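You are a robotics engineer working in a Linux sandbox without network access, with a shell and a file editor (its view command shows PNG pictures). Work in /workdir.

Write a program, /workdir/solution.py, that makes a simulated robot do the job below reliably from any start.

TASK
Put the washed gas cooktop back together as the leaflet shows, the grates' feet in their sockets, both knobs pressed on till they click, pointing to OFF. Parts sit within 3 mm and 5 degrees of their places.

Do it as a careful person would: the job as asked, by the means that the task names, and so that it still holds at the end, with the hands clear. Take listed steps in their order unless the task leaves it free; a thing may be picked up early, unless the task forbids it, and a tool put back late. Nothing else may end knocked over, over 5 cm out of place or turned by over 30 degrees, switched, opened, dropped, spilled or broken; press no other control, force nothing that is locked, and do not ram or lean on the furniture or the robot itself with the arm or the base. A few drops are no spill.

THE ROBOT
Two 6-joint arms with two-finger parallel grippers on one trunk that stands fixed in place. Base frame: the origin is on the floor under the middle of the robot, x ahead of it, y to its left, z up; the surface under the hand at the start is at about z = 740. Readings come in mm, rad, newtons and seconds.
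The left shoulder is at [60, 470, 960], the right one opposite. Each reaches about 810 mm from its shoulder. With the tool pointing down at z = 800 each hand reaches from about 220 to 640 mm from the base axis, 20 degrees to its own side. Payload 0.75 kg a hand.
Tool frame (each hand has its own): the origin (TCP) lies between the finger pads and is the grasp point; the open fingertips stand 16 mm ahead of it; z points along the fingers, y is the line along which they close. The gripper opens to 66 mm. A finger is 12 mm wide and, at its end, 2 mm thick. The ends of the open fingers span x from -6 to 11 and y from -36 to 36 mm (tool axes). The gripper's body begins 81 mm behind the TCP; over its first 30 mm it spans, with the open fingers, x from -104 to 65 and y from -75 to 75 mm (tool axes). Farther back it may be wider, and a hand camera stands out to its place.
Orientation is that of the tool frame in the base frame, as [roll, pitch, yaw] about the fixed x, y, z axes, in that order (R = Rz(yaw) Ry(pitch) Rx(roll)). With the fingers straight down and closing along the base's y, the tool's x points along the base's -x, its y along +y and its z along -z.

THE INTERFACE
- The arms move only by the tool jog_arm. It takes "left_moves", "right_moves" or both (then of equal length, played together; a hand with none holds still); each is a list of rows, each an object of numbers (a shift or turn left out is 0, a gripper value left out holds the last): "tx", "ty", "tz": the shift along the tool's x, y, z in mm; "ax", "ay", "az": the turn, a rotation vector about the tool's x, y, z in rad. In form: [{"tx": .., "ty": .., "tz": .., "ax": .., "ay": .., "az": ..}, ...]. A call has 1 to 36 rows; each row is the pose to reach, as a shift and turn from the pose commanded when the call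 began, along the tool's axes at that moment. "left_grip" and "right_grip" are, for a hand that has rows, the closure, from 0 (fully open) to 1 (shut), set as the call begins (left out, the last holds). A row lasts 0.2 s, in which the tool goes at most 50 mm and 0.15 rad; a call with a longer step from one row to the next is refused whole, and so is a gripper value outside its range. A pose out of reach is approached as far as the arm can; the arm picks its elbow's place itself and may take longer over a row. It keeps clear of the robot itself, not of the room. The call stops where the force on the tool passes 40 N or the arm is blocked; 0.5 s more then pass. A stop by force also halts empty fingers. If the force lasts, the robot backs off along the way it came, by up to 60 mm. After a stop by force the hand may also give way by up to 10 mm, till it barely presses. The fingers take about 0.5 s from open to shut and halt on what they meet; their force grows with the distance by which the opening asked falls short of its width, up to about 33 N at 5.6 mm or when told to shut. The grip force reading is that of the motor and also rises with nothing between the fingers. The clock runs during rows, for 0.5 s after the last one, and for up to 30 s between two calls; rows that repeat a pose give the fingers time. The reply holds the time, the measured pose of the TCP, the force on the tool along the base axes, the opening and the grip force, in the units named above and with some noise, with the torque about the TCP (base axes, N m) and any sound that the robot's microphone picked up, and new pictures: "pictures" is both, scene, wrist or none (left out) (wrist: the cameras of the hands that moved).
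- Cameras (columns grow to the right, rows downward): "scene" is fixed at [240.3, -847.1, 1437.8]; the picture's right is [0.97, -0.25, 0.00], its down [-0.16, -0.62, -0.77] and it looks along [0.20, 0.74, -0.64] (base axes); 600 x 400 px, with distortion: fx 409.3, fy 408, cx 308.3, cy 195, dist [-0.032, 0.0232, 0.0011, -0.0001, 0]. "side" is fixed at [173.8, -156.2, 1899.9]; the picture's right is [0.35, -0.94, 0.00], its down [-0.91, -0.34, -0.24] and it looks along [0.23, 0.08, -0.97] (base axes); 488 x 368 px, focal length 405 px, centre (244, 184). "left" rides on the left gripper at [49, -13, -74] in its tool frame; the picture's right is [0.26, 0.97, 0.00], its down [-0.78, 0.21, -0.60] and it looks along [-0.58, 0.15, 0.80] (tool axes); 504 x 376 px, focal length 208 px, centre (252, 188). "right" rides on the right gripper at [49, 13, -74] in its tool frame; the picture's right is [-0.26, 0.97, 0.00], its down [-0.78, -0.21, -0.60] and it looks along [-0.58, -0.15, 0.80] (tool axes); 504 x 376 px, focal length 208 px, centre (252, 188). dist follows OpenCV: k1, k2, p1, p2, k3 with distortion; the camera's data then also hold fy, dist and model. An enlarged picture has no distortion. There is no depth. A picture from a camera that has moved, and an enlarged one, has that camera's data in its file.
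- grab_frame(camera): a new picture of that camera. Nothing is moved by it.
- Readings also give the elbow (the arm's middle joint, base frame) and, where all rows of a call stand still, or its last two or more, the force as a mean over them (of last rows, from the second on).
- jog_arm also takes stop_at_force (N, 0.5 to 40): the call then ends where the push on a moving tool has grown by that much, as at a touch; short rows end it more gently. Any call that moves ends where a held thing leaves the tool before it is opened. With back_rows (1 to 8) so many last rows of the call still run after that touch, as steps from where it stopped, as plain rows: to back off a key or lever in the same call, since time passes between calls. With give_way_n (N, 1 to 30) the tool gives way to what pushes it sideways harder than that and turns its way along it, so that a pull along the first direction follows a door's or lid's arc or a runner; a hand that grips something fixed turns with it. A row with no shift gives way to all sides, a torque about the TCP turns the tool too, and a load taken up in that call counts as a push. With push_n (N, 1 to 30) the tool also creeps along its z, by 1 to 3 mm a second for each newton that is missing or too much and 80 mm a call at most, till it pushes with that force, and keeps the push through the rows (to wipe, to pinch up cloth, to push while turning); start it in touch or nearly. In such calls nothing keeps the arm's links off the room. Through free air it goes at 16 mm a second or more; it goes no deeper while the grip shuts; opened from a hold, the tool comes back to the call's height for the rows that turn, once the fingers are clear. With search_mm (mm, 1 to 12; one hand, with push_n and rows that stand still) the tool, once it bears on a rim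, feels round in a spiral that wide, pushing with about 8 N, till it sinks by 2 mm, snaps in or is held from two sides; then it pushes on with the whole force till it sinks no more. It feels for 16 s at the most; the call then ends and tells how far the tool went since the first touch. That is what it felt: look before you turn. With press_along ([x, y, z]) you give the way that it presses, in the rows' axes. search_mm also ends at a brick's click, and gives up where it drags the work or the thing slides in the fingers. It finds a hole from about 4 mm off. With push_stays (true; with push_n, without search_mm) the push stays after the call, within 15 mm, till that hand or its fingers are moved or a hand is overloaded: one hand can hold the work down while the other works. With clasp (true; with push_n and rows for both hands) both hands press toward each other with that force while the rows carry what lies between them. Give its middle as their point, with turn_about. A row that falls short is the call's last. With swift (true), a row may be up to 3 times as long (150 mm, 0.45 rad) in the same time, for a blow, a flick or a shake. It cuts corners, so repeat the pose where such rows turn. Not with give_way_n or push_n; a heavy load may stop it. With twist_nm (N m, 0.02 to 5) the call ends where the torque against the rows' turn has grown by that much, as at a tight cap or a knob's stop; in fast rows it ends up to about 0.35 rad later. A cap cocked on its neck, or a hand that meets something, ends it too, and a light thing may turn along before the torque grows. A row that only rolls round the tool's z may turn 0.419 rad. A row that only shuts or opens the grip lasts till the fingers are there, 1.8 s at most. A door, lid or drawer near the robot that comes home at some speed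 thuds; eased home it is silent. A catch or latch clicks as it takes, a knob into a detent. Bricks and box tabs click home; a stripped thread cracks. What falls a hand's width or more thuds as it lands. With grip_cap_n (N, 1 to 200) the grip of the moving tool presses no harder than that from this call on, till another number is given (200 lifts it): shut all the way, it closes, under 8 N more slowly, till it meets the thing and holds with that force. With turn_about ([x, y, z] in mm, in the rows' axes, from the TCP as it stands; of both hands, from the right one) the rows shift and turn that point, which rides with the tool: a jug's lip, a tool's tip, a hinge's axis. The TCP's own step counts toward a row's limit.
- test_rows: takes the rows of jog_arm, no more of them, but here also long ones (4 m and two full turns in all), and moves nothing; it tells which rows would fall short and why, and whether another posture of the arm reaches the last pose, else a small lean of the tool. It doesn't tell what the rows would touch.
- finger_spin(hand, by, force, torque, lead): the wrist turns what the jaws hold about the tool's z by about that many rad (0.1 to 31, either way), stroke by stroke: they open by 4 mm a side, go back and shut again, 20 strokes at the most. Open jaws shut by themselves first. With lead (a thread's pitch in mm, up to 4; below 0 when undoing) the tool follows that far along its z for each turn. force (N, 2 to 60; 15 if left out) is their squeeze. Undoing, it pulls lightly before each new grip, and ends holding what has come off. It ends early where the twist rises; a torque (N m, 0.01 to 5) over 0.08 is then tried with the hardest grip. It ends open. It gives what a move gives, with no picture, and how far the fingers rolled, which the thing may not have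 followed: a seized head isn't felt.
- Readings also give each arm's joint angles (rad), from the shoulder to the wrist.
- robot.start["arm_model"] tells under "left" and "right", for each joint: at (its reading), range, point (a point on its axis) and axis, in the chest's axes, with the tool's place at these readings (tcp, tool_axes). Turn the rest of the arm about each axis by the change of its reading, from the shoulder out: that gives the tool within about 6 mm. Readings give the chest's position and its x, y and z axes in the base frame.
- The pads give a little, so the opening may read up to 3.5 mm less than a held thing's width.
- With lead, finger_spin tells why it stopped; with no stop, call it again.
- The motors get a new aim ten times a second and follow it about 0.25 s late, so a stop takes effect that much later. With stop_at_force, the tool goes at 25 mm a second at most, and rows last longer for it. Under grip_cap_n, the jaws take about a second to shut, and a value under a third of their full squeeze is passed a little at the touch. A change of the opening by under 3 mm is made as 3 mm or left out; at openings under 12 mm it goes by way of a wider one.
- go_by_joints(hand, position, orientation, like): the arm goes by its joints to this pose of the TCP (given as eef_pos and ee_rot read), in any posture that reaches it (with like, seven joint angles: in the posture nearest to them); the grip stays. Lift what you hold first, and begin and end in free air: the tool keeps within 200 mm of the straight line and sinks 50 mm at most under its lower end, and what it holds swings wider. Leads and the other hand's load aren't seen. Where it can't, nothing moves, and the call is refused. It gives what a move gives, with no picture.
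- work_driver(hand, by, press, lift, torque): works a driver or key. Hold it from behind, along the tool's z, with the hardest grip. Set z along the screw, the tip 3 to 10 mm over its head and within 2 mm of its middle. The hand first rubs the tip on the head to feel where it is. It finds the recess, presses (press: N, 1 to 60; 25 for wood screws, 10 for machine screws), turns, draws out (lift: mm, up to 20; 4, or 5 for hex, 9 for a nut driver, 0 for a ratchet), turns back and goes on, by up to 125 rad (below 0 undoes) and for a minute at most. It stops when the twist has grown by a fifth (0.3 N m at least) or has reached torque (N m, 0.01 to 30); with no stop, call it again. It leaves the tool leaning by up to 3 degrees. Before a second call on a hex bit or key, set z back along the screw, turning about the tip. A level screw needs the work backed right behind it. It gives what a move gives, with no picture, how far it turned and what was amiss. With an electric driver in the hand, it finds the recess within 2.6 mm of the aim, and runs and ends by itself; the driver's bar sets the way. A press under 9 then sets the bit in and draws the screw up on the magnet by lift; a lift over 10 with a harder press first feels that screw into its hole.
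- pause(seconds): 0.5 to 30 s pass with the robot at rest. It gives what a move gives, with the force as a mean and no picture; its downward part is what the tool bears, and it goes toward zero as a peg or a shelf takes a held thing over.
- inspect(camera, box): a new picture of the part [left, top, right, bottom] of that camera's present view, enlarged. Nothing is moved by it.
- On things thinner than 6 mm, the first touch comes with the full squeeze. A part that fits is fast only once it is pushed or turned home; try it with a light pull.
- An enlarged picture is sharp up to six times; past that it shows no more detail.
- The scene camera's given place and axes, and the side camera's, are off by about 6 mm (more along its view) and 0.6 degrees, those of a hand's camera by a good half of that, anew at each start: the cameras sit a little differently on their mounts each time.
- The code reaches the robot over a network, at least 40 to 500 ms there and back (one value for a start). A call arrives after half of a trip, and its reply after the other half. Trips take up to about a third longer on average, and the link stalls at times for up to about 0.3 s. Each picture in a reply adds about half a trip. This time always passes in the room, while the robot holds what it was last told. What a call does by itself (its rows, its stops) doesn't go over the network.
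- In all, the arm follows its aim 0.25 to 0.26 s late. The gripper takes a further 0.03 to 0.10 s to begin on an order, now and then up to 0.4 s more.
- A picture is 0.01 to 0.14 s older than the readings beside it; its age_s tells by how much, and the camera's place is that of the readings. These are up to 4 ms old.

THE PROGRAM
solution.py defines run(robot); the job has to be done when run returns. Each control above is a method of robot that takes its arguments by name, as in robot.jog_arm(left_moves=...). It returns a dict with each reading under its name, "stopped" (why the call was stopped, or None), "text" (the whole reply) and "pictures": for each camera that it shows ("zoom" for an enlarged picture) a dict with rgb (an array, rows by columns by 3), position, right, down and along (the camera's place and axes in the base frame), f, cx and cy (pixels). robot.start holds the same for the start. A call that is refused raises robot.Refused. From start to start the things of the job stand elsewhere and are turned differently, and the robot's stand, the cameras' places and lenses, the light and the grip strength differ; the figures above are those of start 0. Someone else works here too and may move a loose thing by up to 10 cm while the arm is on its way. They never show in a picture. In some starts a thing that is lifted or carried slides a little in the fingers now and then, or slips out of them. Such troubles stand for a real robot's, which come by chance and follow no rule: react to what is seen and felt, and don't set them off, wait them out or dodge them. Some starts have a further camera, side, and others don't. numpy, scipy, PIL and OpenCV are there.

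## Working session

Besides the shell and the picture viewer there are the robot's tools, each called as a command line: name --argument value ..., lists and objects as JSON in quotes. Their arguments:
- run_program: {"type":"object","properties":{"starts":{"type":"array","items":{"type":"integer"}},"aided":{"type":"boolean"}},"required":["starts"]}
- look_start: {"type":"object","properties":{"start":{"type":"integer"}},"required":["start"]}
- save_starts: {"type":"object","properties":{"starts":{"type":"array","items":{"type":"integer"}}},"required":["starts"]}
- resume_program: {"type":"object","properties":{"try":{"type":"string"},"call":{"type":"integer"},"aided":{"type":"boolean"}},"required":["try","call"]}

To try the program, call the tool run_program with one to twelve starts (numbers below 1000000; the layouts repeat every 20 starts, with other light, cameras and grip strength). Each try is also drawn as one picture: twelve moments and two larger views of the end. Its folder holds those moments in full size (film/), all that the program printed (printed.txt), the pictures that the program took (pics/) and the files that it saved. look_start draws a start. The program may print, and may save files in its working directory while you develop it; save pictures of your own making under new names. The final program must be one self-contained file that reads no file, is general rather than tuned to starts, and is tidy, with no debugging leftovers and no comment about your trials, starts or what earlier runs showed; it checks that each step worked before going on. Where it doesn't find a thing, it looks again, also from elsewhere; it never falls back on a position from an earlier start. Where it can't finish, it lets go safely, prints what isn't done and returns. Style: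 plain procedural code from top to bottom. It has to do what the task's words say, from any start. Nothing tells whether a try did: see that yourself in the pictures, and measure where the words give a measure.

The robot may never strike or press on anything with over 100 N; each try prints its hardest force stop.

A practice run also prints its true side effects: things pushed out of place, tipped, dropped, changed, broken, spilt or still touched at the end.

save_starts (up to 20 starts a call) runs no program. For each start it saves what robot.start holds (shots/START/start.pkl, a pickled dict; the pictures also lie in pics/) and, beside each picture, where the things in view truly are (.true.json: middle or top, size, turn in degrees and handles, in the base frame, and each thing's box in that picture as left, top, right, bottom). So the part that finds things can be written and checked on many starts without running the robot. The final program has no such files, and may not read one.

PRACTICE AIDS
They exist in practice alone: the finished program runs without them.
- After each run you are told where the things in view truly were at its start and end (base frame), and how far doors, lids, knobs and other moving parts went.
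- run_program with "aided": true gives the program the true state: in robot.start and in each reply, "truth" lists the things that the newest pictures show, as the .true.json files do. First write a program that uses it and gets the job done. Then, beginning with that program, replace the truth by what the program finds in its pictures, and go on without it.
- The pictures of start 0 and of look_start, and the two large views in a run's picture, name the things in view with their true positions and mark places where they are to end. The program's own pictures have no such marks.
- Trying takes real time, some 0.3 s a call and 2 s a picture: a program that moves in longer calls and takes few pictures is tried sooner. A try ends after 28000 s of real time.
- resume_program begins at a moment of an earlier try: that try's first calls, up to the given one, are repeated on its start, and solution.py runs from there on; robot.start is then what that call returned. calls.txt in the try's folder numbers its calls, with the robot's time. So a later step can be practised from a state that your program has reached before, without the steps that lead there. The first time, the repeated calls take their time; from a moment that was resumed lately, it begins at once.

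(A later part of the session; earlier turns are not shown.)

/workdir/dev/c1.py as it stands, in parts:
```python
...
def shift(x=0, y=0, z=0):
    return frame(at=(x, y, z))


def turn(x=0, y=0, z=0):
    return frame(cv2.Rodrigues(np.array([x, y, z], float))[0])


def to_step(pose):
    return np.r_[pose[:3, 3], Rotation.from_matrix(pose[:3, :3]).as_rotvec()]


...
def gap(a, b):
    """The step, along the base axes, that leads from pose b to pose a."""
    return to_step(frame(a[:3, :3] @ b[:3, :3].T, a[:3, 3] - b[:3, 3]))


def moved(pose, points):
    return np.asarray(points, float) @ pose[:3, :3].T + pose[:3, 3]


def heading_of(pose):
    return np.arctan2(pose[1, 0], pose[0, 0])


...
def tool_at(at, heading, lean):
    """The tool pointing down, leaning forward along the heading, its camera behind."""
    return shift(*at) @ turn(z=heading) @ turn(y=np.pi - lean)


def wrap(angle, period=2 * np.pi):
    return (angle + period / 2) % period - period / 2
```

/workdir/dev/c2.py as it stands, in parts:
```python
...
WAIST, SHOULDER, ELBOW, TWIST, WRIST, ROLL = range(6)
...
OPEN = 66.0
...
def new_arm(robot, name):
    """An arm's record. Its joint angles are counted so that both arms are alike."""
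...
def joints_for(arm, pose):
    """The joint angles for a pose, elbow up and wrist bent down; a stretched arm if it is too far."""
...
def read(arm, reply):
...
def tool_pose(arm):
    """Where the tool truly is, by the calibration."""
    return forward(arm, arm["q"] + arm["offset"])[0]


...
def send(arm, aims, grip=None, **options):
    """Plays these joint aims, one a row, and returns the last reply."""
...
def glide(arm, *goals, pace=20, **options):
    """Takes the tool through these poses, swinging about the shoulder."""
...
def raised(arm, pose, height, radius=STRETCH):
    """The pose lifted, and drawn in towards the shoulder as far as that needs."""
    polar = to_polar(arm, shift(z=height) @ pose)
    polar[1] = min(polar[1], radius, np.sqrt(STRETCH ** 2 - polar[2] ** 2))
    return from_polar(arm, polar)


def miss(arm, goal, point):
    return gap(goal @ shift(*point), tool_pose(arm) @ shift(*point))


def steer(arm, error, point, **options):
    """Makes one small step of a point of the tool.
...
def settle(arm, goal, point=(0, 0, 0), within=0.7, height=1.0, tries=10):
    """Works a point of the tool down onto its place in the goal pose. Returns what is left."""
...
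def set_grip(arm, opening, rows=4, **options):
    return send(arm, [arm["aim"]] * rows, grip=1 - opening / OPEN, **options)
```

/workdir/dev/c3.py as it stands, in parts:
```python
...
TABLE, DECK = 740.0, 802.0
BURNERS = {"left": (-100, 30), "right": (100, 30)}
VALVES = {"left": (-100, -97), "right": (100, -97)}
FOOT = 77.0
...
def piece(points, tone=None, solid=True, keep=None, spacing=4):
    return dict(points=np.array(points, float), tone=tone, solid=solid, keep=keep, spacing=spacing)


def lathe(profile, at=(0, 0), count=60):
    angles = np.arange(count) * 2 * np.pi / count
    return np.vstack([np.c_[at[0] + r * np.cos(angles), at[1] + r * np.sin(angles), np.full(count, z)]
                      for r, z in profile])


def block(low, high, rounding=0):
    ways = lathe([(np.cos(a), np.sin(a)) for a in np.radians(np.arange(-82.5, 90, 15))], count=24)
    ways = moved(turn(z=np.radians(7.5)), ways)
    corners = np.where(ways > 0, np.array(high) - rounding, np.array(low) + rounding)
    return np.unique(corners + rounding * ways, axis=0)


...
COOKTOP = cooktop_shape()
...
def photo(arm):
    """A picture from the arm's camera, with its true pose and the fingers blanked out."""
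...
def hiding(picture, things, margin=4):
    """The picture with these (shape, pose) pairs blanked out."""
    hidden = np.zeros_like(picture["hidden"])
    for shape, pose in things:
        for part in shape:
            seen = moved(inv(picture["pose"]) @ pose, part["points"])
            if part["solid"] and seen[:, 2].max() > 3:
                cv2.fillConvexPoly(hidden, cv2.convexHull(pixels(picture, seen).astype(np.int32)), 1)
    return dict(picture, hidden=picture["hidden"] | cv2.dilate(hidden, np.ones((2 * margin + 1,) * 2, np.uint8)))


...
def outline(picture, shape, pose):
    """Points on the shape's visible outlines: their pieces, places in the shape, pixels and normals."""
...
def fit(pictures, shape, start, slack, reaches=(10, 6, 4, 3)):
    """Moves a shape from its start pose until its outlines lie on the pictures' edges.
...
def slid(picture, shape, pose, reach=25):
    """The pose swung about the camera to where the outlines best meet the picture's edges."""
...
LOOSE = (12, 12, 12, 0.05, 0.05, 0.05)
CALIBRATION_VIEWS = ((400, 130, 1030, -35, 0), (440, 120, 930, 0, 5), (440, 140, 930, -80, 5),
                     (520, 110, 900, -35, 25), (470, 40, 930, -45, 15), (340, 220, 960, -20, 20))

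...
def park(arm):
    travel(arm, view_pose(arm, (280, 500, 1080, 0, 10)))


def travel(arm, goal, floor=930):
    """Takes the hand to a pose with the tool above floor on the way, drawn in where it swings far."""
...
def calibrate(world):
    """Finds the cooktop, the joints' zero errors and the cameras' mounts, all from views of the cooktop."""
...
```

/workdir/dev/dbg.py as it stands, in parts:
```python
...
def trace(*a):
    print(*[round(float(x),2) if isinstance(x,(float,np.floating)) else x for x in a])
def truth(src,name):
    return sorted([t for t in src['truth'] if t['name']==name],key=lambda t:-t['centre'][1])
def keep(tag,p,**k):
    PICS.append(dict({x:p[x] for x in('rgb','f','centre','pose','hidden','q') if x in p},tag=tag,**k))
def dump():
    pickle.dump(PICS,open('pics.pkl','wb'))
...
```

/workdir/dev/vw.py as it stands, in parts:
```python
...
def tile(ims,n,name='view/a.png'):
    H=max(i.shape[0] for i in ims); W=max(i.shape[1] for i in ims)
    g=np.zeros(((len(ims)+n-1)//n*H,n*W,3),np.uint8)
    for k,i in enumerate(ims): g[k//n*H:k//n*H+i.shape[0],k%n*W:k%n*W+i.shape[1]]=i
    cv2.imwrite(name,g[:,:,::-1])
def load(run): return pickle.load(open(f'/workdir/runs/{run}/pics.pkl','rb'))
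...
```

```bash
cd /workdir && cat dev/c4.py dev/dbg.py dev/e8.py dev/e9.py dev/vw.py dev/a3.py
```

```text
# ---------------------------------------------------------------- parts


def grate_shape():
    shape = []
    for quarter in range(4):
        around = turn(z=quarter * np.pi / 2)
        shape += [piece(moved(around, points), "black") for points in (
            block((-FOOT, FOOT - 4, 26), (FOOT, FOOT + 4, 34)), block((-3, 28, 48), (3, 81, 56)),
            block((-3, 73, 34), (3, 81, 48)), lathe([(2.5, 0), (4, 2), (4, 34)], (FOOT, FOOT), 16))]
    return shape


def head_kind(radius):
    return dict(shape=[piece(lathe([(radius, 12), (radius, 26)]), "brass")], level=20, radius=radius, height=26,
                period=0, grips=[(0, 0, 2 * radius)], tip=14, touch=20, seat=10, entry=12)


def cap_kind(radius):
    return dict(shape=[piece(lathe([(radius, 5), (radius, 10.5), (radius / 2, 13)]), "black")], level=8, radius=radius,
                height=14, period=0, grips=[(0, 0, 2 * radius)], tip=3.5, touch=8, seat=31, entry=5)


KINDS = {
    "drip bowl": dict(
        shape=[piece(lathe([(63, 20)], count=120), "steel", False), piece(lathe([(20, 1)]), "wood", False)], level=20,
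        radius=63, height=20, period=0, grips=[(62, 0, 2), (-62, 0, 2)], tip=11, touch=16, seat=0, entry=22),
    "large burner head": head_kind(29), "small burner head": head_kind(22),
    "large burner cap": cap_kind(29), "small burner cap": cap_kind(22),
    "pan grate": dict(shape=grate_shape(), level=30, radius=82, height=56, period=np.pi / 2,
                      grips=[(54.5, 0, 53), (-54.5, 0, 53)], tip=43, touch=52, seat=0, entry=7),
    "burner knob": dict(
        shape=[piece(lathe([(18, 0), (18, 5)]), "red"), piece(block((-17, -7, 5), (17, 7, 25), 1.5), "red")], level=8,
        radius=18, height=25, period=2 * np.pi, grips=[(0, 0, 14), (0, np.pi / 2, 34), (0, -np.pi / 2, 34)], tip=9,
        touch=17, seat=3, entry=20),
}
STANDING = (25, 25, 2, 0.008, 0.008, 0.3)
HELD = (4, 4, 4, 0.1, 0.1, 0.1)


# ---------------------------------------------------------------- planning


def grip_pose(kind, grip, lean):
    """The tool's pose in the part's frame: its lowest corner at the kind's tip height, its pads centred."""
    side, heading, _ = grip
    tool = tool_at((0, 0, 0), 0, lean)
    near, far, near_root, far_root = moved(tool, [(8.9, 0, 14.9), (-0.9, 0, 14.7), (20.8, 0, -45), (-26.1, 0, -55)])
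    level = near[2] + kind["touch"] - kind["tip"]
    edges = np.array([near, near_root]), np.array([near, far, far_root])
    middle = np.mean([np.interp(level, edge[:, 2], edge[:, 0]) for edge in edges])
    return shift(y=side) @ turn(z=heading) @ shift(-middle, 0, kind["tip"] - near[2]) @ tool


def wide_enough(grip):
    return min(OPEN, grip[2] + 22)


def hand_points(opening):
    points = [(x, y, -81) for x in np.linspace(-104, 65, 10) for y in np.linspace(-75, 75, 9)]
    for z in np.linspace(15, -60, 7):
        back = (15 - z) / 60
        for x in (9 + 12 * back, -1 - 22 * back):
            points += [(x, side * (opening / 2 + y), z) for side in (-1, 1) for y in (0, 2 + 26 * back)]
    return np.array(points)


def clearance(world, points, skip):
    """How near these points come to the cooktop or to a part other than skip, from above or from the side."""
    things = [(world["cooktop"], (200, 125), 0)]
    things += [(world["cooktop"] @ shift(*valve), 9, 24) for valve in VALVES.values()]
    for part in world["parts"]:
        kind = KINDS[part["name"]]
        if part is not skip and part["pose"] is not None:
            things.append((part["pose"], (82, 82) if part["name"] == "pan grate" else kind["radius"], kind["height"]))
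    least = np.inf
    for pose, size, height in things:
        local = moved(inv(pose), points)
        aside = (abs(local[:, :2]) - size).max(1) if np.ndim(size) else norm(local[:, :2], axis=1) - size
        least = min(least, np.maximum(aside, local[:, 2] - height).min())
    return least


def strain(arm, pose):
    """How awkward a pose is for the arm; infinite where it cannot work there."""
    q = joints_for(arm, pose)
    if (q < arm["lowest"]).any() or (q > arm["highest"] - 0.1).any() or q[ELBOW] < 0.3 or q[WRIST] < 0.25 or abs(q[TWIST]) > 1.7:
        return np.inf
    return ((max(0, 0.9 - q[ELBOW]) / 0.3) ** 2 + (max(0, 0.7 - q[WRIST]) / 0.3) ** 2 + (q[ROLL] / 1.6) ** 4
            + (max(0, abs(q[TWIST]) - 0.5) / 0.7) ** 2)


def best_turn(world, arm, part, pose, grip, lean, rise):
    """Of the poses that the part's symmetry makes equal to this one, the easiest to work at."""
    kind = KINDS[part["name"]]
    tool, points = grip_pose(kind, grip, lean), hand_points(wide_enough(grip))
    best = (np.inf, None)
    for angle in np.arange(0, 2 * np.pi - 0.01, kind["period"] or np.pi / 12):
        turned = pose @ turn(z=angle)
        cost = max(strain(arm, turned @ tool), strain(arm, shift(z=rise) @ turned @ tool))
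        if cost < best[0]:
            cost += (max(0, 12 - clearance(world, moved(turned @ tool, points), part)) / 3.5) ** 3
            best = min(best, (cost, turned), key=lambda option: option[0])
    return best


def plan_move(world, part, source, target, arms):
    """The easiest way to take a part from source to target in one grip."""
    kind, best = KINDS[part["name"]], dict(cost=np.inf)
    for arm in arms:
        for grip in kind["grips"]:
            for lean in np.radians(np.arange(2, 48, 4)):
                cost = ((lean - 0.15) / 0.3) ** 2 + abs(grip[1])
                if cost < best["cost"]:
                    taking, start = best_turn(world, arm, part, source, grip, lean, 25)
                    cost += taking
                if cost < best["cost"]:
                    putting, end = best_turn(world, arm, part, target, grip, lean, kind["entry"] + 15)
                    if cost + putting < best["cost"]:
                        best = dict(cost=cost + putting, arm=arm, grip=grip, lean=lean, start=start, end=end)
    return best


# ---------------------------------------------------------------- handling


def same_turn(kind, pose, like):
    """The pose turned, within the part's symmetry, to be as like the other as it can."""
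    off = heading_of(inv(pose) @ like)
    return pose @ turn(z=off - wrap(off, kind["period"]) if kind["period"] else off)


def descend(arm, goal, point=(0, 0, 0)):
    """Lowers the tool onto a pose in small steps, correcting its course at each."""
    for _ in range(12):
        error = miss(arm, goal, point)
        if error[2] > -5:
            break
        steer(arm, np.r_[0.75 * error[:2], max(0.75 * error[2], -10), 0.75 * error[3:]], point)
    return settle(arm, goal, point)


import pickle
np.set_printoptions(precision=1,suppress=True,linewidth=200)
PICS=[]
def trace(*a):
    print(*[round(float(x),2) if isinstance(x,(float,np.floating)) else x for x in a])
def truth(src,name):
    return sorted([t for t in src['truth'] if t['name']==name],key=lambda t:-t['centre'][1])
def keep(tag,p,**k):
    PICS.append(dict({x:p[x] for x in('rgb','f','centre','pose','hidden','q') if x in p},tag=tag,**k))
def dump():
    pickle.dump(PICS,open('pics.pkl','wb'))
def zoom(arm,p,at,k):
    u,v=pixels(p,moved(inv(p['pose']),at));w,h=504/k,376/k
    u=np.clip(u-w/2,0,504-w);v=np.clip(v-h/2,0,376-h)
    z=arm['robot'].inspect(camera=arm['name'],box=[int(u),int(v),int(u+w),int(v+h)])['pictures']['zoom']
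    return dict(rgb=z['rgb'],f=z['f'],centre=np.array([z['cx'],z['cy']]),pose=p['pose'],hidden=np.zeros(z['rgb'].shape[:2],np.uint8))


def run(robot):
    world=dict(arms=[new_arm(robot,h) for h in('left','right')])
    for a in world['arms']: park(a)
    calibrate(world)
    t=truth(robot.start,'gas cooktop')[0];print('truth',moved(shift(*t['centre'])@turn(z=np.radians(t['yaw'])),[0,-12,0]),t['yaw'])
    keep('truth',{},truth=robot.start['truth'],cooktop=world['cooktop'])
    for a in world['arms']:
        for v in ((240,110,1060,0,5),(240,430,1060,0,5),(430,560,1060,10,10),(500,330,1060,0,10)):
            travel(a,view_pose(a,v));keep('survey',photo(a),hand=a['name'])
        park(a)
    dump()


def run(robot):
    world=dict(arms=[new_arm(robot,h) for h in('left','right')])
    for a in world['arms']: park(a)
    calibrate(world)
    world['parts']=[dict(name=t['name'],pose=shift(*t['centre'][:2],TABLE)@turn(z=np.radians(t['yaw']+90))) for t in robot.start['truth'] if t['name'] in KINDS]
    keep('truth',{},truth=robot.start['truth'],cooktop=world['cooktop'])
    seen=set()
    for part in world['parts']:
        n=part['name'];kind=KINDS[n]
        if n in seen: continue
        seen.add(n)
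        plan=plan_move(world,part,part['pose'],part['pose'],world['arms']);a=plan['arm']
        b=[x for x in world['arms'] if x is not a][0]
        G=grip_pose(kind,plan['grip'],plan['lean']);pose=plan['start']
        set_grip(a,wide_enough(plan['grip']))
        travel(a,raised(a,pose@G,80))
        for k,h in enumerate((kind['height']-kind['tip']+15,0)):
            p=photo(a);pose,sc=fit([p],kind['shape'],slid(p,kind['shape'],pose),STANDING)
            keep('look',p,name=n,found=pose);trace(n,a['name'],np.degrees(plan['lean']),sc,pose[:3,3]-part['pose'][:3,3])
            keep('lookzoom',zoom(a,p,pose[:3,3]+[0,0,15],1.5 if kind['radius']>50 else 3),name=n,found=pose)
            pose[2,3]=TABLE
            if h: glide(a,shift(z=h)@pose@G)
        e=descend(a,pose@G)
        set_grip(a,0,6);H=inv(tool_pose(a))@pose;trace('  grip',e[:3],a['opening'])
        glide(a,raised(a,tool_pose(a),60),pace=10)
        p=photo(a);keep('held',p,name=n,found=tool_pose(a)@H,tool=tool_pose(a));trace('  lifted',a['opening'])
        s=a['side'];big=kind['radius']>50
        at=np.array([400,s*(120 if big else 60),1040.])
        travel(a,shift(*at)@turn(z=-s*.3)@G)
        for z,lean,d in ((1060,52,150),(930,75,110)):
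            travel(b,tool_at(at+[-20,-s*(d+(90 if big else 0)),z-1040],s*1.4,np.radians(lean)))
            p=photo(b);F=tool_pose(a)@H
            keep('show',zoom(b,p,F[:3,3]+[0,0,15],1.6 if big else 5),name=n,found=F)
        park(b)
        travel(a,raised(a,pose@G,40));descend(a,pose@inv(H));set_grip(a,wide_enough(plan['grip']))
        glide(a,raised(a,tool_pose(a),60),pace=10);park(a)
        dump()
import sys;sys.path.insert(0,'/workdir')
import solution as S,pickle,numpy as np,cv2
from solution import *
def draw(p,things,k=1,text=None):
    im=p['rgb'].copy();im[p['hidden']>0]=im[p['hidden']>0]*[1,1,.6]+[0,0,70]
    im=cv2.resize(im,None,fx=k,fy=k,interpolation=cv2.INTER_CUBIC)
    for sh,T in things:
        for x in outline(p,sh,T)[2]: cv2.circle(im,(int((x[0]*k-.5)*16),int((x[1]*k-.5)*16)),12,(0,255,0),-1,cv2.LINE_AA,4)
    if text: cv2.putText(im,text,(4,16),0,.5,(255,0,255),1)
    return im
def tile(ims,n,name='view/a.png'):
    H=max(i.shape[0] for i in ims); W=max(i.shape[1] for i in ims)
    g=np.zeros(((len(ims)+n-1)//n*H,n*W,3),np.uint8)
    for k,i in enumerate(ims): g[k//n*H:k//n*H+i.shape[0],k%n*W:k%n*W+i.shape[1]]=i
    cv2.imwrite(name,g[:,:,::-1])
def load(run): return pickle.load(open(f'/workdir/runs/{run}/pics.pkl','rb'))
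def fake(s=0):
    class R: start=pickle.load(open(f'/workdir/shots/{s%20}/start.pkl','rb'))
    return [new_arm(R,h) for h in('left','right')]
from vw import *
import time
P=load('013_start0');T=P[0]['truth']
world=dict(arms=fake(0),cooktop=P[0]['cooktop'])
world['parts']=[dict(name=t['name'],pose=shift(*t['centre'][:2],TABLE)@turn(z=np.radians(t['yaw']+90))) for t in T if t['name'] in KINDS]
for part in world['parts']:
    t=time.time();p=plan_move(world,part,part['pose'],part['pose'],world['arms'])
    print(part['name'],p['cost'],p['arm']['name'],p['grip'],np.degrees(p['lean']),np.degrees(heading_of(p['start'])),time.time()-t)
ims=[]
for p in P[1:]:
    th=[]
    for n,k in KINDS.items():
        t=time.time()
        for c in candidates(p,k['shape'],TABLE,k['level'],np.arange(0,k['period'],np.radians(4 if n=='pan grate' else 30)) if k['period'] else [0],3):
            pose,sc=fit([p],k['shape'],c,STANDING)
            d=min((norm(q['pose'][:2,3]-pose[:2,3]),i) for i,q in enumerate(world['parts']) if q['name']==n)
            if sc>.4: th.append((k['shape'],pose));print('  ',n,round(sc,2),pose[:3,3]-world['parts'][d[1]]['pose'][:3,3],round(time.time()-t,2))
    ims.append(draw(p,th));print()
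tile(ims,4)
```

View /workdir/start0/pics/000_scene.png

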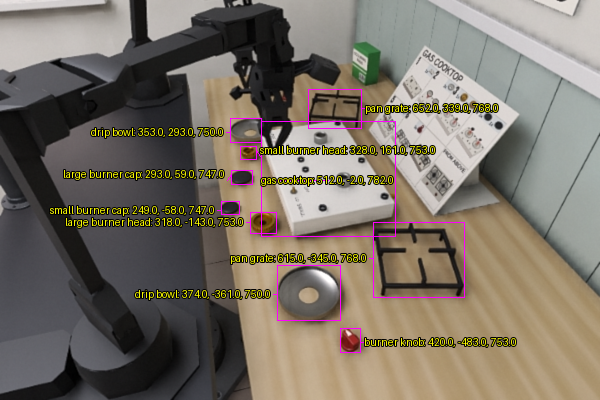

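```bash
cd /workdir && ls runs view dev; ls runs/015_start0; cat runs/015_start0/printed.txt | tail -40; python3 -c "
import pickle
P=pickle.load(open('runs/015_start0/pics.pkl','rb'))
print([(i,p['tag'],p.get('name','')[:9]) for i,p in enumerate(P)])
print(P[12]['truth'])
"
```

```text
dev:
F.pkl
T3.pkl
T3b.pkl
a1.py
a2.py
a3.py
a4.py
ba.py
c1.py
c2.py
c3.py
c4.py
cook.py
dbg.py
e1.py
e2.py
e3.py
e4.py
e5.py
e6.py
e7.py
e8.py
e9.py
fing.py
mlib.py
old
ov.py
t1.py
t2.py
t3.py
t4.py
t5.py
t6.py
t7.py
t8.py
t9.py
tile.py
util.py
vis0.py
vw.py

runs:
002_start0
003_start0
004_start0
005_start0
006_start0
007_start0
007_start12
007_start15
007_start16
007_start9
008_start0
009_start0
010_start0
011_start0
012_start0
013_start0
013_start9
014_start12
014_start5
014_start9
015_start0

view:
a.png
b.png
ov_scene0.png
ov_scene1.png
ov_side0.png
ov_side1.png
calls.txt
film
film.png
pics
pics.pkl
printed.txt
solution.py
calibrated 12 [-0.3  0.1 -0.   2.1  0.3  2.2] [-0.3 -0.1 -0.1  1.3 -0.7  1.5] [503.3   0.8] -89.23 2.47
drip bowl left 2.0 0.92 [1.1 3.5 1.1]
drip bowl left 2.0 0.56 [ 1.4  2.8 -0.5]
  grip [ 0.1 -0.1 -0.8] 1.8
  lifted 1.8
large burner head right 6.0 0.97 [ 4.2  2.8 -0.7]
large burner head right 6.0 0.99 [ 5.1  3.  -1.7]
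  grip [-0.3 -0.6  0.2] 56.9
  lifted 56.9
large burner cap right 10.0 1.0 [ 3.2  3.3 -0.3]
large burner cap right 10.0 0.96 [ 3.9  3.5 -0.7]
  grip [ 0.3 -0.2  0.4] 56.5
  lifted 56.5
pan grate left 14.0 0.9 [ 0.9  5.2 -0.3]
pan grate left 14.0 0.88 [ 1.1  4.8 -0.1]
  grip [-0.  -0.  -0.1] 56.9
  lifted 56.9
small burner head left 6.0 0.96 [ 2.2  1.9 -0.1]
small burner head left 6.0 0.97 [ 2.8  1.2 -1.9]
  grip [ 0.3 -0.3 -0.5] 43.6
  lifted 0.0
small burner cap left 10.0 1.0 [ 3.  -0.8  0.1]
small burner cap left 10.0 0.93 [ 2.7 -0.7  0.7]
  grip [ 1.3  1.2 -4.8] 42.5
  lifted 42.5
burner knob left 2.0 1.0 [-1.7  4.7 -0.8]
burner knob left 2.0 1.0 [-1.1  5.1 -2.5]
  grip [-0.4  0.   0. ] 33.1
  lifted 33.1
[(0, 'cal', ''), (1, 'cal', ''), (2, 'cal', ''), (3, 'cal', ''), (4, 'cal', ''), (5, 'cal', ''), (6, 'cal', ''), (7, 'cal', ''), (8, 'cal', ''), (9, 'cal', ''), (10, 'cal', ''), (11, 'cal', ''), (12, 'truth', ''), (13, 'look', 'drip bowl'), (14, 'lookzoom', 'drip bowl'), (15, 'look', 'drip bowl'), (16, 'lookzoom', 'drip bowl'), (17, 'held', 'drip bowl'), (18, 'show', 'drip bowl'), (19, 'show', 'drip bowl'), (20, 'look', 'large bur'), (21, 'lookzoom', 'large bur'), (22, 'look', 'large bur'), (23, 'lookzoom', 'large bur'), (24, 'held', 'large bur'), (25, 'show', 'large bur'), (26, 'show', 'large bur'), (27, 'look', 'large bur'), (28, 'lookzoom', 'large bur'), (29, 'look', 'large bur'), (30, 'lookzoom', 'large bur'), (31, 'held', 'large bur'), (32, 'show', 'large bur'), (33, 'show', 'large bur'), (34, 'look', 'pan grate'), (35, 'lookzoom', 'pan grate'), (36, 'look', 'pan grate'), (37, 'lookzoom', 'pan grate'), (38, 'held', 'pan grate'), (39, 'show', 'pan grate'), (40, 'show', 'pan grate'), (41, 'look', 'small bur'), (42, 'lookzoom', 'small bur'), (43, 'look', 'small bur'),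 (44, 'lookzoom', 'small bur'), (45, 'held', 'small bur'), (46, 'show', 'small bur'), (47, 'show', 'small bur'), (48, 'look', 'small bur'), (49, 'lookzoom', 'small bur'), (50, 'look', 'small bur'), (51, 'lookzoom', 'small bur'), (52, 'held', 'small bur'), (53, 'show', 'small bur'), (54, 'show', 'small bur'), (55, 'look', 'burner kn'), (56, 'lookzoom', 'burner kn'), (57, 'look', 'burner kn'), (58, 'lookzoom', 'burner kn'), (59, 'held', 'burner kn'), (60, 'show', 'burner kn'), (61, 'show', 'burner kn')]
[{'name': 'gas cooktop', 'centre': [512.0, -2.0, 782.0], 'size': [400.0, 274.0, 84.0], 'yaw': -89.0, 'tilt': 0, 'foot_top_z': [740.0, 824.0]}, {'name': 'drip bowl', 'centre': [353.0, 293.0, 750.0], 'size': [126.0, 126.0, 20.0], 'yaw': 105.0, 'tilt': 0, 'foot_top_z': [740.0, 760.0]}, {'name': 'large burner head', 'centre': [318.0, -143.0, 753.0], 'size': [58.0, 58.0, 26.0], 'yaw': 168.0, 'tilt': 0, 'foot_top_z': [740.0, 766.0]}, {'name': 'large burner cap', 'centre': [293.0, 59.0, 747.0], 'size': [58.0, 58.0, 14.0], 'yaw': 57.0, 'tilt': 0, 'foot_top_z': [740.0, 753.0]}, {'name': 'pan grate', 'centre': [652.0, 339.0, 768.0], 'size': [162.0, 162.0, 56.0], 'yaw': 66.0, 'tilt': 0, 'foot_top_z': [740.0, 796.0]}, {'name': 'drip bowl', 'centre': [374.0, -361.0, 750.0], 'size': [126.0, 126.0, 20.0], 'yaw': -105.0, 'tilt': 0, 'foot_top_z': [740.0, 760.0]}, {'name': 'small burner head', 'centre': [328.0, 161.0, 753.0], 'size': [44.0, 44.0, 26.0], 'yaw': -77.0, 'tilt': 0, 'foot_top_z': [740.0, 766.0]}, {'name': 'small burner cap', 'centre': [249.0, -58.0, 747.0], 'size': [44.0, 44.0, 14.0], 'yaw': 134.0, 'tilt': 0, 'foot_top_z': [740.0, 753.0]}, {'name': 'pan grate', 'centre': [615.0, -345.0, 768.0], 'size': [162.0, 162.0, 56.0], 'yaw': 165.0, 'tilt': 0, 'foot_top_z': [740.0, 796.0]},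 {'name': 'burner knob', 'centre': [520.0, 501.0, 753.0], 'size': [36.0, 36.0, 25.0], 'yaw': 80.0, 'tilt': 0, 'foot_top_z': [740.0, 765.0]}, {'name': 'burner knob', 'centre': [420.0, -483.0, 753.0], 'size': [36.0, 36.0, 25.0], 'yaw': 20.0, 'tilt': 0, 'foot_top_z': [740.0, 765.0]}]
```

```bash
cd /workdir && cat > dev/a5.py <<'E'
from vw import *
P=load('015_start0')
ims=[p['rgb'] for p in P if p['tag']=='held' and p['name']!='small burner head']
tile(ims,3)
E
PYTHONPATH=dev python3 dev/a5.py
```

```text
Traceback (most recent call last):
  File "/workdir/dev/a5.py", line 1, in <module>
    from vw import *
  File "/workdir/dev/vw.py", line 2, in <module>
    import solution as S,pickle,numpy as np,cv2
  File "/workdir/solution.py", line 7, in <module>
    import cv2
ModuleNotFoundError: No module named 'cv2'
```

View /workdir/view/a.png

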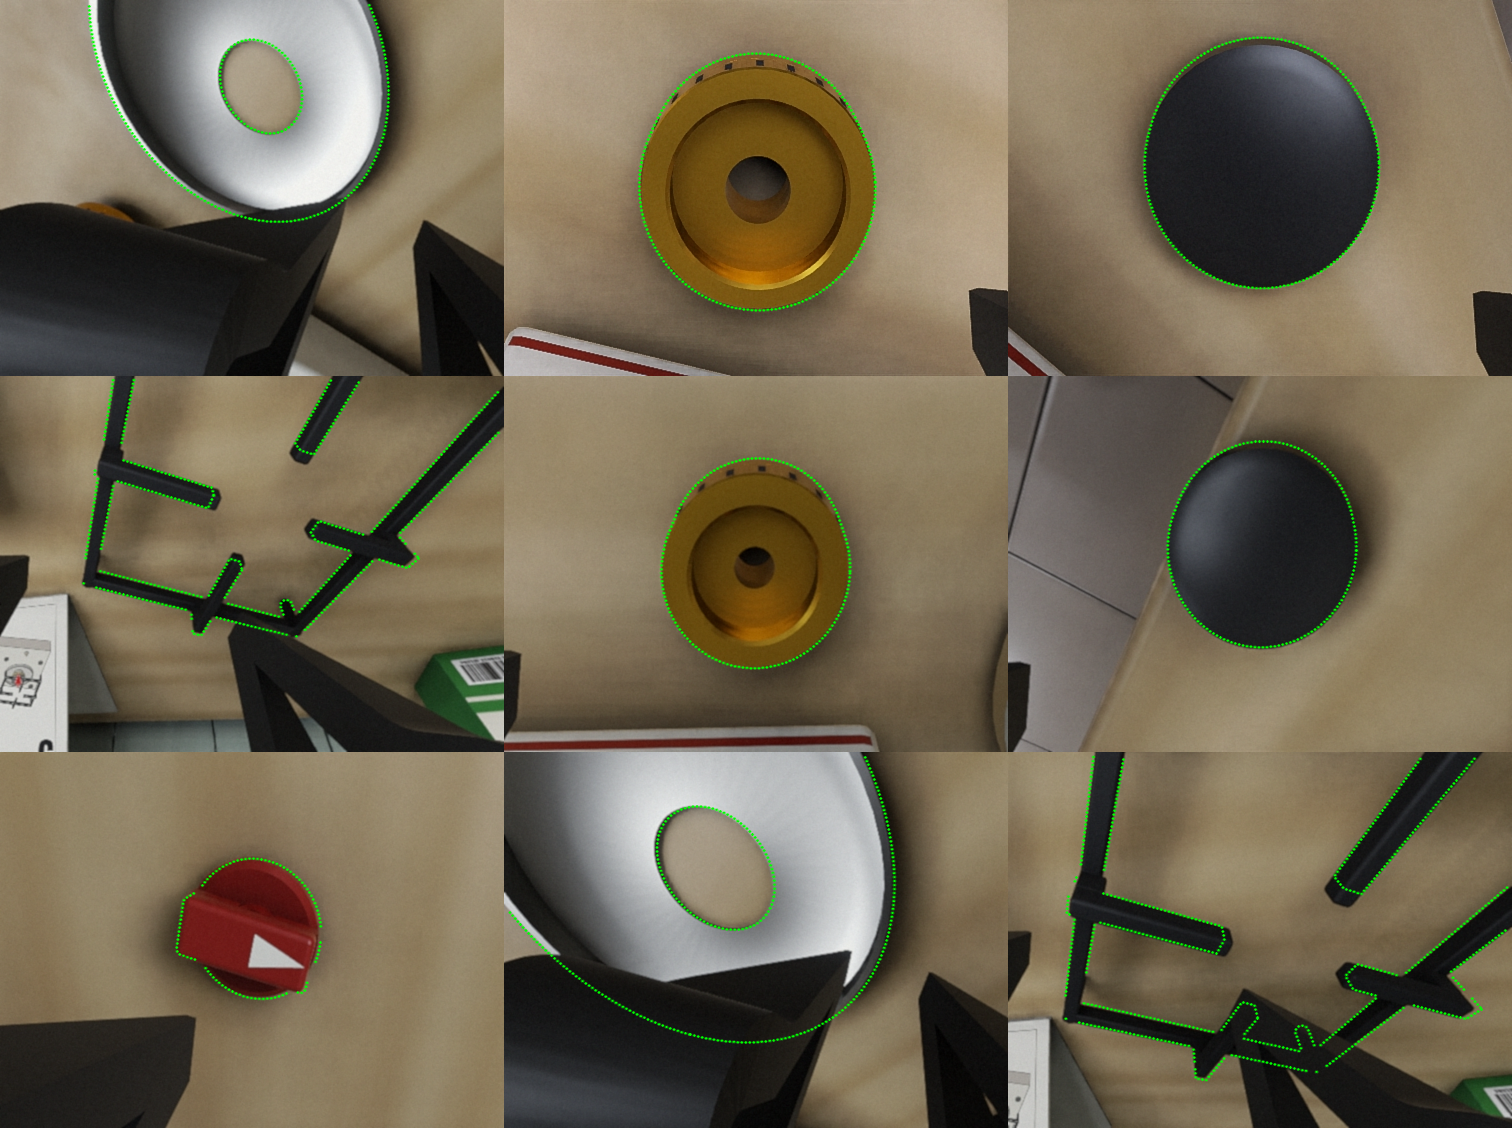

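```bash
cd /workdir && python3 dev/a5.py
```

```text
(no output)
```

View /workdir/view/a.png

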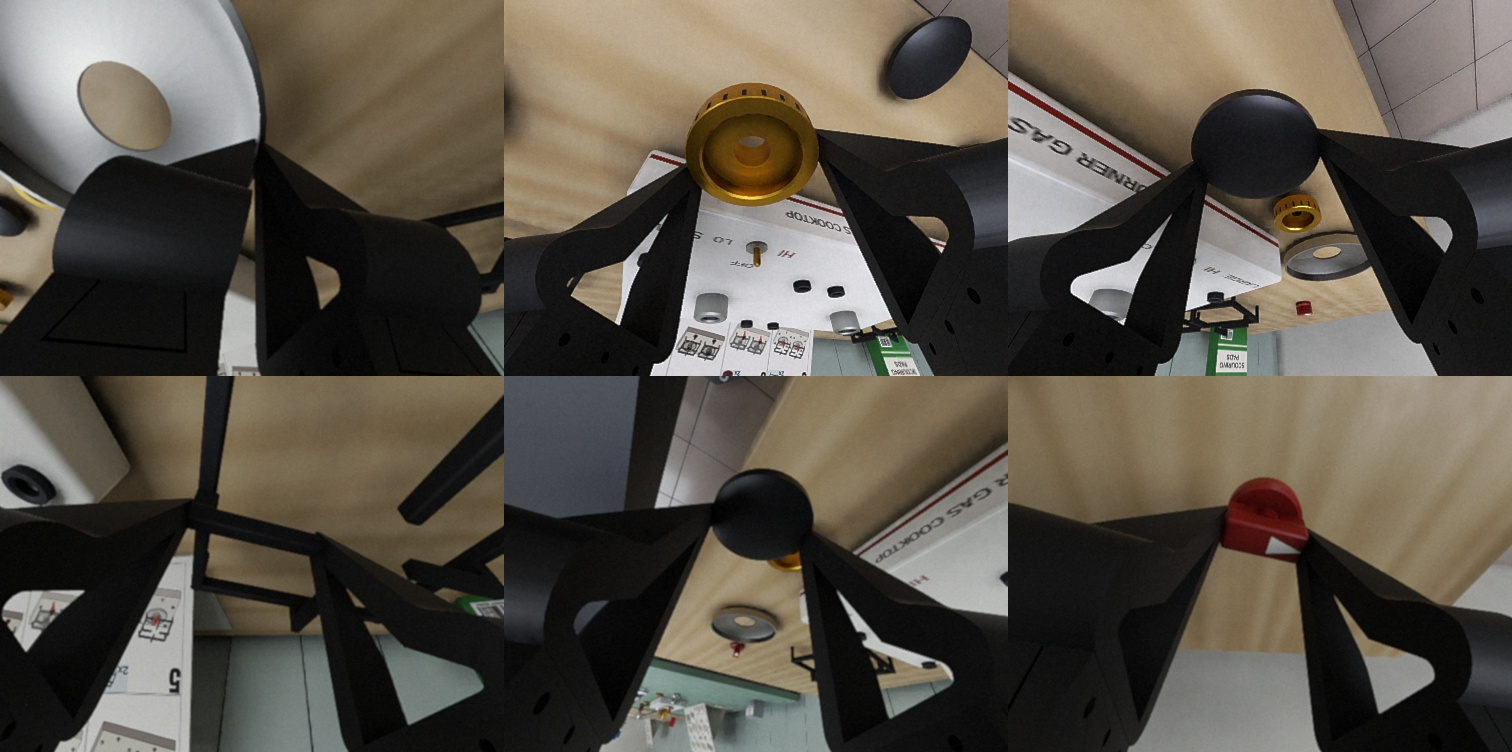

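```bash
cd /workdir && sed -n '1,3p;150,156p' runs/015_start0/calls.txt | cut -c1-300; wc -l runs/015_start0/calls.txt; cat dev/ba.py | head -60
```

```text
1 6.5 s jog_arm
2 7.4 s go_by_joints
3 12.5 s jog_arm
150 357.6 s jog_arm
151 364.1 s jog_arm
152 364.3 s grab_frame
153 364.6 s inspect
154 367.6 s jog_arm
155 367.8 s grab_frame
156 368.1 s inspect
299 runs/015_start0/calls.txt
from vis0 import *
from scipy.optimize import least_squares
from scipy.sparse import lil_matrix
def bundle(views,model,G,free,reaches=(8,5,3,3),thr=4,bias=True):
    """views: list of dict(pics,T,mask)"""
    G=dict(G)
    for reach in reaches:
        M=model(G);O=[]
        for v in views:
            o=[]
            for c in v['pics']:
                s=samples(c,v['T'],M,v.get('mask'))
                if len(s)==0: continue
                off,g=measure(c,M,s,reach);k=g>thr
                o.append((c,s[k],s[k,4:6]+off[k,None]*s[k,6:8]))
            O.append(o)
        st=np.r_[0,np.cumsum([len(m['pts']) for m in M])]
        def res(x):
            G1=dict(G);G1.update(zip(free,x));A=np.vstack([m['pts'] for m in model(G1)]);out=[]
            for k,(v,o) in enumerate(zip(views,O)):
                T=twist(x[len(free)+6*k:][:6]*[1,1,1,.01,.01,.01])@v['T']
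                for c,s,q in o:
                    b=st[s[:,0].astype(int)];P=A[b+s[:,1].astype(int)]*(1-s[:,3:4])+A[b+s[:,2].astype(int)]*s[:,3:4]
                    out.append(((q-pix(c,app(T,P)))*s[:,6:8]).sum(1))
            return np.r_[np.concatenate(out),(x-x0)*0.05]
        x0=np.r_[[G[k] for k in free],np.zeros(6*len(views))]
        x=x0.copy();nf=len(free)
        n=[sum(len(s) for c,s,q in o) for o in O];cs=np.r_[0,np.cumsum(n)]
        for it in range(6):
            r=res(x);J=np.zeros((len(r),len(x)))
            for i in range(nf):
                d=x.copy();d[i]+=1e-3;J[:,i]=(res(d)-r)/1e-3
            for i in range(6):
                d=x.copy();d[nf+i::6]+=1e-3;col=(res(d)-r)/1e-3
                for k in range(len(views)): J[cs[k]:cs[k+1],nf+6*k+i]=col[cs[k]:cs[k+1]];J[cs[-1]+nf+6*k+i,nf+6*k+i]=.05
            w=1/(1+(r/max(.5,reach/(2+it)))**2)**2;w[cs[-1]:]=1
            x-=np.linalg.solve(J.T@(J*w[:,None]),J.T@(w*r))
        G.update(zip(free,x))
        for k,v in enumerate(views): v['T']=twist(x[nf+6*k:][:6]*[1,1,1,.01,.01,.01])@v['T']
        print(reach,len(r),round(np.median(abs(r)),3),{k:round(float(G[k]),2) for k in free})
    return G
```

```bash
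cd /workdir && python3 - <<'E'
import re
s=open('dev/c3.py').read()
s=s.replace('''            if part["solid"] and seen[:, 2].max() > 3:''','''            if seen[:, 2].max() > 3:''')
s=s.replace('''CALIBRATION_VIEWS = ((400, 130, 1030, -35, 0), (440, 120, 930, 0, 5), (440, 140, 930, -80, 5),
                     (520, 110, 900, -35, 25), (470, 40, 930, -45, 15), (340, 220, 960, -20, 20))''','''CALIBRATION_VIEWS = ((400, 130, 1030, -35, 0), (440, 120, 930, 0, 5), (440, 140, 930, -80, 5),
                     (520, 110, 900, -35, 25), (470, 40, 930, -45, 15), (400, 160, 920, -20, 20))''')
open('dev/c3.py','w').write(s)
E
cat > dev/c4.py <<'E'


# ---------------------------------------------------------------- parts
# A part's frame has its origin under its middle; a knob's arrow points along x.
# A grip is the place along y, the tool's heading and the width between the pads.
# Heights: level, of the outline seen from above; tip, of the fingertips; touch, of
# the pads' middle; seat, of the origin over the deck; entry, of the way into the seat.


def grate_shape():
    shape = []
    for quarter in range(4):
        around = turn(z=quarter * np.pi / 2)
        shape += [piece(moved(around, points), "black") for points in (
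            block((-FOOT, FOOT - 4, 26), (FOOT, FOOT + 4, 34)), block((-3.3, 23.5, 48), (3.3, 81, 56), 0.8),
            block((-3.3, 73, 34), (3.3, 81, 48)), lathe([(2.5, 0), (4, 2), (4, 34)], (FOOT, FOOT), 16))]
    return shape


def bowl_shape():
    return [piece(lathe([(46, 0), (63, 8), (63, 20)], count=120), "steel", False),
            piece(lathe([(20.3, 0.6)]), "wood", False)]


def knob_shape():
    return [piece(lathe([(18, 0), (18, 6)]), "red"), piece(block((-17, -7, 4), (17, 7, 25.2), 1.5), "red")]


def head_kind(radius, stem):
    return dict(shape=[piece(lathe([(radius, 12), (radius, 26)]), "brass"), piece(lathe([(stem, 0), (stem, 12)]), "brass")],
                colour="brass", patch=(radius - 4, 26), level=20, radius=radius, height=26, period=0,
                grips=[(0, 0, 2 * radius)], tip=9, touch=19, seat=10, entry=12)


def cap_kind(radius):
    return dict(shape=[piece(lathe([(radius, 6), (radius, 11), (radius / 2, 13.2)]), "black"),
                       piece(lathe([(radius - 9, 0), (radius - 7.5, 1.5), (radius - 7.5, 6)]), "black")],
                colour="black", patch=(radius - 8, 12), level=9, radius=radius, height=14, period=0,
                grips=[(0, 0, 2 * radius)], tip=4, touch=8.5, seat=30, entry=6)


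KINDS = {
    "drip bowl": dict(shape=bowl_shape(), colour="steel", patch=(40, 1), level=18, radius=63, height=20, period=0,
                      grips=[(62, 0, 2), (-62, 0, 2)], tip=10, touch=15, seat=0, entry=22),
    "large burner head": head_kind(29, 13.2), "small burner head": head_kind(22, 9.2),
    "large burner cap": cap_kind(29), "small burner cap": cap_kind(22),
    "pan grate": dict(shape=grate_shape(), colour="black", patch=(52, 56), level=30, radius=82, height=56,
                      period=np.pi / 2, grips=[(52.2, 0, 57.5), (-52.2, 0, 57.5)], tip=42, touch=52, seat=0, entry=7),
    "burner knob": dict(shape=knob_shape(), colour="red", patch=(5, 25), level=14, radius=18, height=25,
                        period=2 * np.pi, grips=[(0, 0, 14), (0, np.pi, 14), (0, np.pi / 2, 34), (0, -np.pi / 2, 34)],
                        tip=9, touch=17, seat=3, entry=20),
}


# ---------------------------------------------------------------- planning


def grip_pose(kind, grip, lean):
    """The tool's pose in the part's frame: its lowest corner at the kind's tip height, its pads centred."""
    side, heading, _ = grip
    tool = tool_at((0, 0, 0), 0, lean)
    near, far, near_root, far_root = moved(tool, [(8.9, 0, 14.9), (-0.9, 0, 14.7), (20.8, 0, -45), (-26.1, 0, -55)])
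    level = near[2] + kind["touch"] - kind["tip"]
    edges = np.array([near, near_root]), np.array([near, far, far_root])
    middle = np.mean([np.interp(level, edge[:, 2], edge[:, 0]) for edge in edges])
    return shift(y=side) @ turn(z=heading) @ shift(-middle, 0, kind["tip"] - near[2]) @ tool


def wide_enough(grip):
    return min(OPEN, grip[2] + 22)


def hand_points(opening):
    points = [(x, y, -81) for x in np.linspace(-104, 65, 10) for y in np.linspace(-75, 75, 9)]
    for z in np.linspace(15, -60, 7):
        back = (15 - z) / 60
        for x in (9 + 12 * back, -1 - 22 * back):
            points += [(x, side * (opening / 2 + y), z) for side in (-1, 1) for y in (0, 2 + 26 * back)]
    return np.array(points)


def clearance(world, points, skip):
    """How near these points come to the cooktop or to a part other than skip, from above or from the side."""
    things = [(world["cooktop"], (200, 125), 0)]
    for part in world["parts"]:
        kind = KINDS[part["name"]]
        if part is not skip and part["pose"] is not None:
            things.append((part["pose"], (82, 82) if part["name"] == "pan grate" else kind["radius"], kind["height"]))
        if part["name"] == "burner knob" and part is not skip:
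            things.append((world["cooktop"] @ part["place"], 9, 21))
    least = np.inf
    for pose, size, height in things:
        local = moved(inv(pose), points)
        aside = (abs(local[:, :2]) - size).max(1) if np.ndim(size) else norm(local[:, :2], axis=1) - size
        least = min(least, np.maximum(aside, local[:, 2] - height).min())
    return least


def strain(arm, pose):
    """How awkward a pose is for the arm; infinite where it cannot work there."""
    q = joints_for(arm, pose)
    if (q < arm["lowest"]).any() or (q > arm["highest"] - 0.1).any() or q[ELBOW] < 0.3 or q[WRIST] < 0.25 or abs(q[TWIST]) > 1.7:
        return np.inf
    return ((max(0, 0.9 - q[ELBOW]) / 0.3) ** 2 + (max(0, 0.7 - q[WRIST]) / 0.3) ** 2 + (q[ROLL] / 1.6) ** 4
            + (max(0, abs(q[TWIST]) - 0.5) / 0.7) ** 2)


def best_turn(world, arm, part, pose, grip, lean, rise):
    """Of the poses that the part's symmetry makes equal to this one, the easiest to work at."""
    kind = KINDS[part["name"]]
    tool, points = grip_pose(kind, grip, lean), hand_points(wide_enough(grip))
    best = (np.inf, None)
    for angle in np.arange(0, 2 * np.pi - 0.01, kind["period"] or np.pi / 12):
        turned = pose @ turn(z=angle)
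        cost = max(strain(arm, turned @ tool), strain(arm, shift(z=rise) @ turned @ tool))
        if cost < best[0]:
            cost += (max(0, 12 - clearance(world, moved(turned @ tool, points), part)) / 3.5) ** 3
            best = min(best, (cost, turned), key=lambda option: option[0])
    return best


def plan_move(world, part, source, target, arms):
    """The easiest way to take a part from source to target in one grip."""
    kind, best = KINDS[part["name"]], dict(cost=np.inf)
    for arm in arms:
        for grip in kind["grips"]:
            for lean in np.radians(np.arange(2, 48, 4)):
                cost = ((lean - 0.15) / 0.3) ** 2 + abs(np.sin(grip[1]))
                if cost < best["cost"]:
                    taking, start = best_turn(world, arm, part, source, grip, lean, 25)
                    cost += taking
                if cost < best["cost"]:
                    putting, end = best_turn(world, arm, part, target, grip, lean, kind["entry"] + 15)
                    if cost + putting < best["cost"]:
                        best = dict(cost=cost + putting, arm=arm, grip=grip, lean=lean, start=start, end=end)
    return best
E
cat > dev/c5.py <<'E'


# ---------------------------------------------------------------- finding

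STANDING = (25, 25, 4, 0.01, 0.01, 0.3)
HELD = (3, 3, 3, 0.08, 0.08, 0.08)
NEAR = (4, 4, 4, 0.006, 0.006, 0.006)
SURVEY_VIEWS = ((240, 110, 1060, 0, 5), (260, 430, 1060, 0, 5), (430, 560, 1060, 10, 10), (500, 330, 1060, 0, 10))


def same_turn(kind, pose, like):
    """The pose turned, within the part's symmetry, to be as like the other as it can."""
    off = heading_of(inv(pose) @ like)
    return pose @ turn(z=off - wrap(off, kind["period"]) if kind["period"] else off)


def sight_part(picture, kind, expected, slack=STANDING):
    return fit([picture], kind["shape"], slid(picture, kind["shape"], expected), slack)


def descend(arm, goal, point=(0, 0, 0), **options):
    """Lowers the tool onto a pose in small steps, correcting its course at each."""
    for _ in range(12):
        error = miss(arm, goal, point)
        if error[2] > -5:
            break
        steer(arm, np.r_[0.75 * error[:2], max(0.75 * error[2], -10), 0.75 * error[3:]], point)
    return settle(arm, goal, point, **options)


def measure_held(arm, picture, slack=HELD):
    kind = KINDS[arm["held"]["name"]]
    pose, score = fit([picture], kind["shape"], tool_pose(arm) @ arm["in_hand"], slack, (8, 5, 3, 3))
    new = inv(tool_pose(arm)) @ pose
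    g = gap(pose, tool_pose(arm) @ arm["in_hand"])
    trace("    held", score, g[:3], np.degrees(g[3:]), arm["opening"])
    keep("held", picture, name=arm["held"]["name"], found=pose, tool=tool_pose(arm))
    if score > 0.6:
        arm["in_hand"] = new
    return score


def take(world, part, plan):
    arm, kind, pose = plan["arm"], KINDS[part["name"]], plan["start"]
    tool = grip_pose(kind, plan["grip"], plan["lean"])
    set_grip(arm, wide_enough(plan["grip"]))
    travel(arm, raised(arm, pose @ tool, 80))
    for height in (kind["height"] - kind["tip"] + 12, 0, 0):
        picture = photo(arm)
        seen, score = sight_part(picture, kind, pose)
        keep("look", picture, name=part["name"], found=seen)
        trace("    look", score, gap(seen, pose)[:3], np.degrees(gap(seen, pose)[3:]))
        if score > 0.6:
            pose = same_turn(kind, seen, pose)
        if height:
            glide(arm, shift(z=height) @ pose @ tool)
        else:
            e = descend(arm, pose @ tool, within=1, height=1.5)
    set_grip(arm, 0, 6)
    trace("  grip", e[:3], arm["opening"])
    arm["held"], arm["in_hand"] = part, inv(tool_pose(arm)) @ pose
    measure_held(arm, photo(arm), (3, 3, 2, 0.02, 0.02, 0.08))
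    glide(arm, raised(arm, tool_pose(arm), 60), pace=10)
    measure_held(arm, photo(arm))
    return arm["opening"] > 0.6 * plan["grip"][2]


def measure_cooktop(world, arm, picture, first=False):
    things = [(KINDS[p["name"]]["shape"], arm["cooktop"] @ p["place"]) for p in world["parts"] if p["done"]]
    if arm["held"]:
        things.append((KINDS[arm["held"]["name"]]["shape"], tool_pose(arm) @ arm["in_hand"]))
    picture = hiding(picture, things, 6)
    start = slid(picture, COOKTOP, arm["cooktop"]) if first else arm["cooktop"]
    pose, score = fit([picture], COOKTOP, start, (8, 8, 8, 0.02, 0.02, 0.02) if first else NEAR)
    at = inv(pose) @ tool_pose(arm)
    g = gap(pose @ at, arm["cooktop"] @ at)
    trace("    top", score, len(outline(picture, COOKTOP, pose)[0]), g[:3], np.degrees(g[3:]))
    keep("top", picture, found=pose)
    if score > 0.5:
        arm["cooktop"] = pose


def put(world, part, plan):
    arm, kind = plan["arm"], KINDS[part["name"]]
    arm["cooktop"] = world["cooktop"]
    place = inv(world["cooktop"]) @ plan["end"]

    def goal(height):
        return arm["cooktop"] @ shift(z=height) @ place @ inv(arm["in_hand"])

    def look(first=False):
        picture = photo(arm)
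        measure_held(arm, picture)
        measure_cooktop(world, arm, picture, first)
        off = to_step(inv(arm["cooktop"] @ place) @ tool_pose(arm) @ arm["in_hand"])
        trace("  at", off[:3], np.degrees(off[3:]), arm["force"])

    travel(arm, raised(arm, goal(0), 90))
    look(True)
    glide(arm, goal(kind["entry"] + 22))
    look()
    descend(arm, goal(kind["entry"] + 4), arm["in_hand"][:3, 3])
    look()
    settle(arm, goal(kind["entry"] + 3), arm["in_hand"][:3, 3], height=3)
    descend(arm, goal(-1), arm["in_hand"][:3, 3], within=1.5, tries=3)
    look()
    if part["name"] == "burner knob":
        for force in (10, 20, 30):
            reply = send(arm, [arm["aim"]] * 15, push_n=force, press_along=(-tool_pose(arm)[2, :3]).tolist())
            print(reply["text"][:900])
            look()
    set_grip(arm, wide_enough(plan["grip"]))
    arm["held"], part["done"], part["pose"] = None, True, world["cooktop"] @ place
    glide(arm, shift(z=35) @ tool_pose(arm), raised(arm, tool_pose(arm), 70), pace=10)
    picture = photo(arm)
    measure_cooktop(world, arm, picture)
    seen, score = fit([picture], kind["shape"], arm["cooktop"] @ place, HELD)
    keep("placed", picture, name=part["name"], found=seen)
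    off = to_step(inv(arm["cooktop"] @ place) @ seen)
    trace("  placed", score, off[:3], np.degrees(off[3:]))


def new_part(name, side):
    spots = VALVES if name == "burner knob" else BURNERS
    return dict(name=name, side=side, pose=None, done=False,
                place=shift(*spots[side], KINDS[name]["seat"]) @ turn(z=np.pi / 2))


def run(robot):
    world = dict(arms=[new_arm(robot, name) for name in ("left", "right")])
    world["parts"] = [new_part(name % size if "%" in name else name, side)
                      for name in ("drip bowl", "%s burner head", "%s burner cap", "pan grate", "burner knob")
                      for size, side in (("large", "left"), ("small", "right"))]
    for arm in world["arms"]:
        park(arm)
    calibrate(world)
    keep("truth", {}, truth=robot.start["truth"], cooktop=world["cooktop"])
    for part in world["parts"]:
        t = truth(robot.start, part["name"])[0 if part["side"] == "left" else -1]
        part["pose"] = shift(*t["centre"][:2], TABLE) @ turn(z=np.radians(t["yaw"] + 90))
    try:
        for part in world["parts"]:
            plan = plan_move(world, part, part["pose"], world["cooktop"] @ part["place"], world["arms"])
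            trace(part["name"], plan["arm"]["name"], plan["cost"], np.degrees(plan["lean"]), plan["grip"])
            if take(world, part, plan):
                put(world, part, plan)
            plan["arm"]["held"] = None
            park(plan["arm"])
    finally:
        dump()
E
cat > build.sh <<'E'
cd /workdir; cat dev/c1.py dev/c2.py dev/c3.py dev/c4.py dev/c5.py dev/dbg.py $* > solution.py
E
sh build.sh; python3 -c "import solution"
```

```text
(no output)
```

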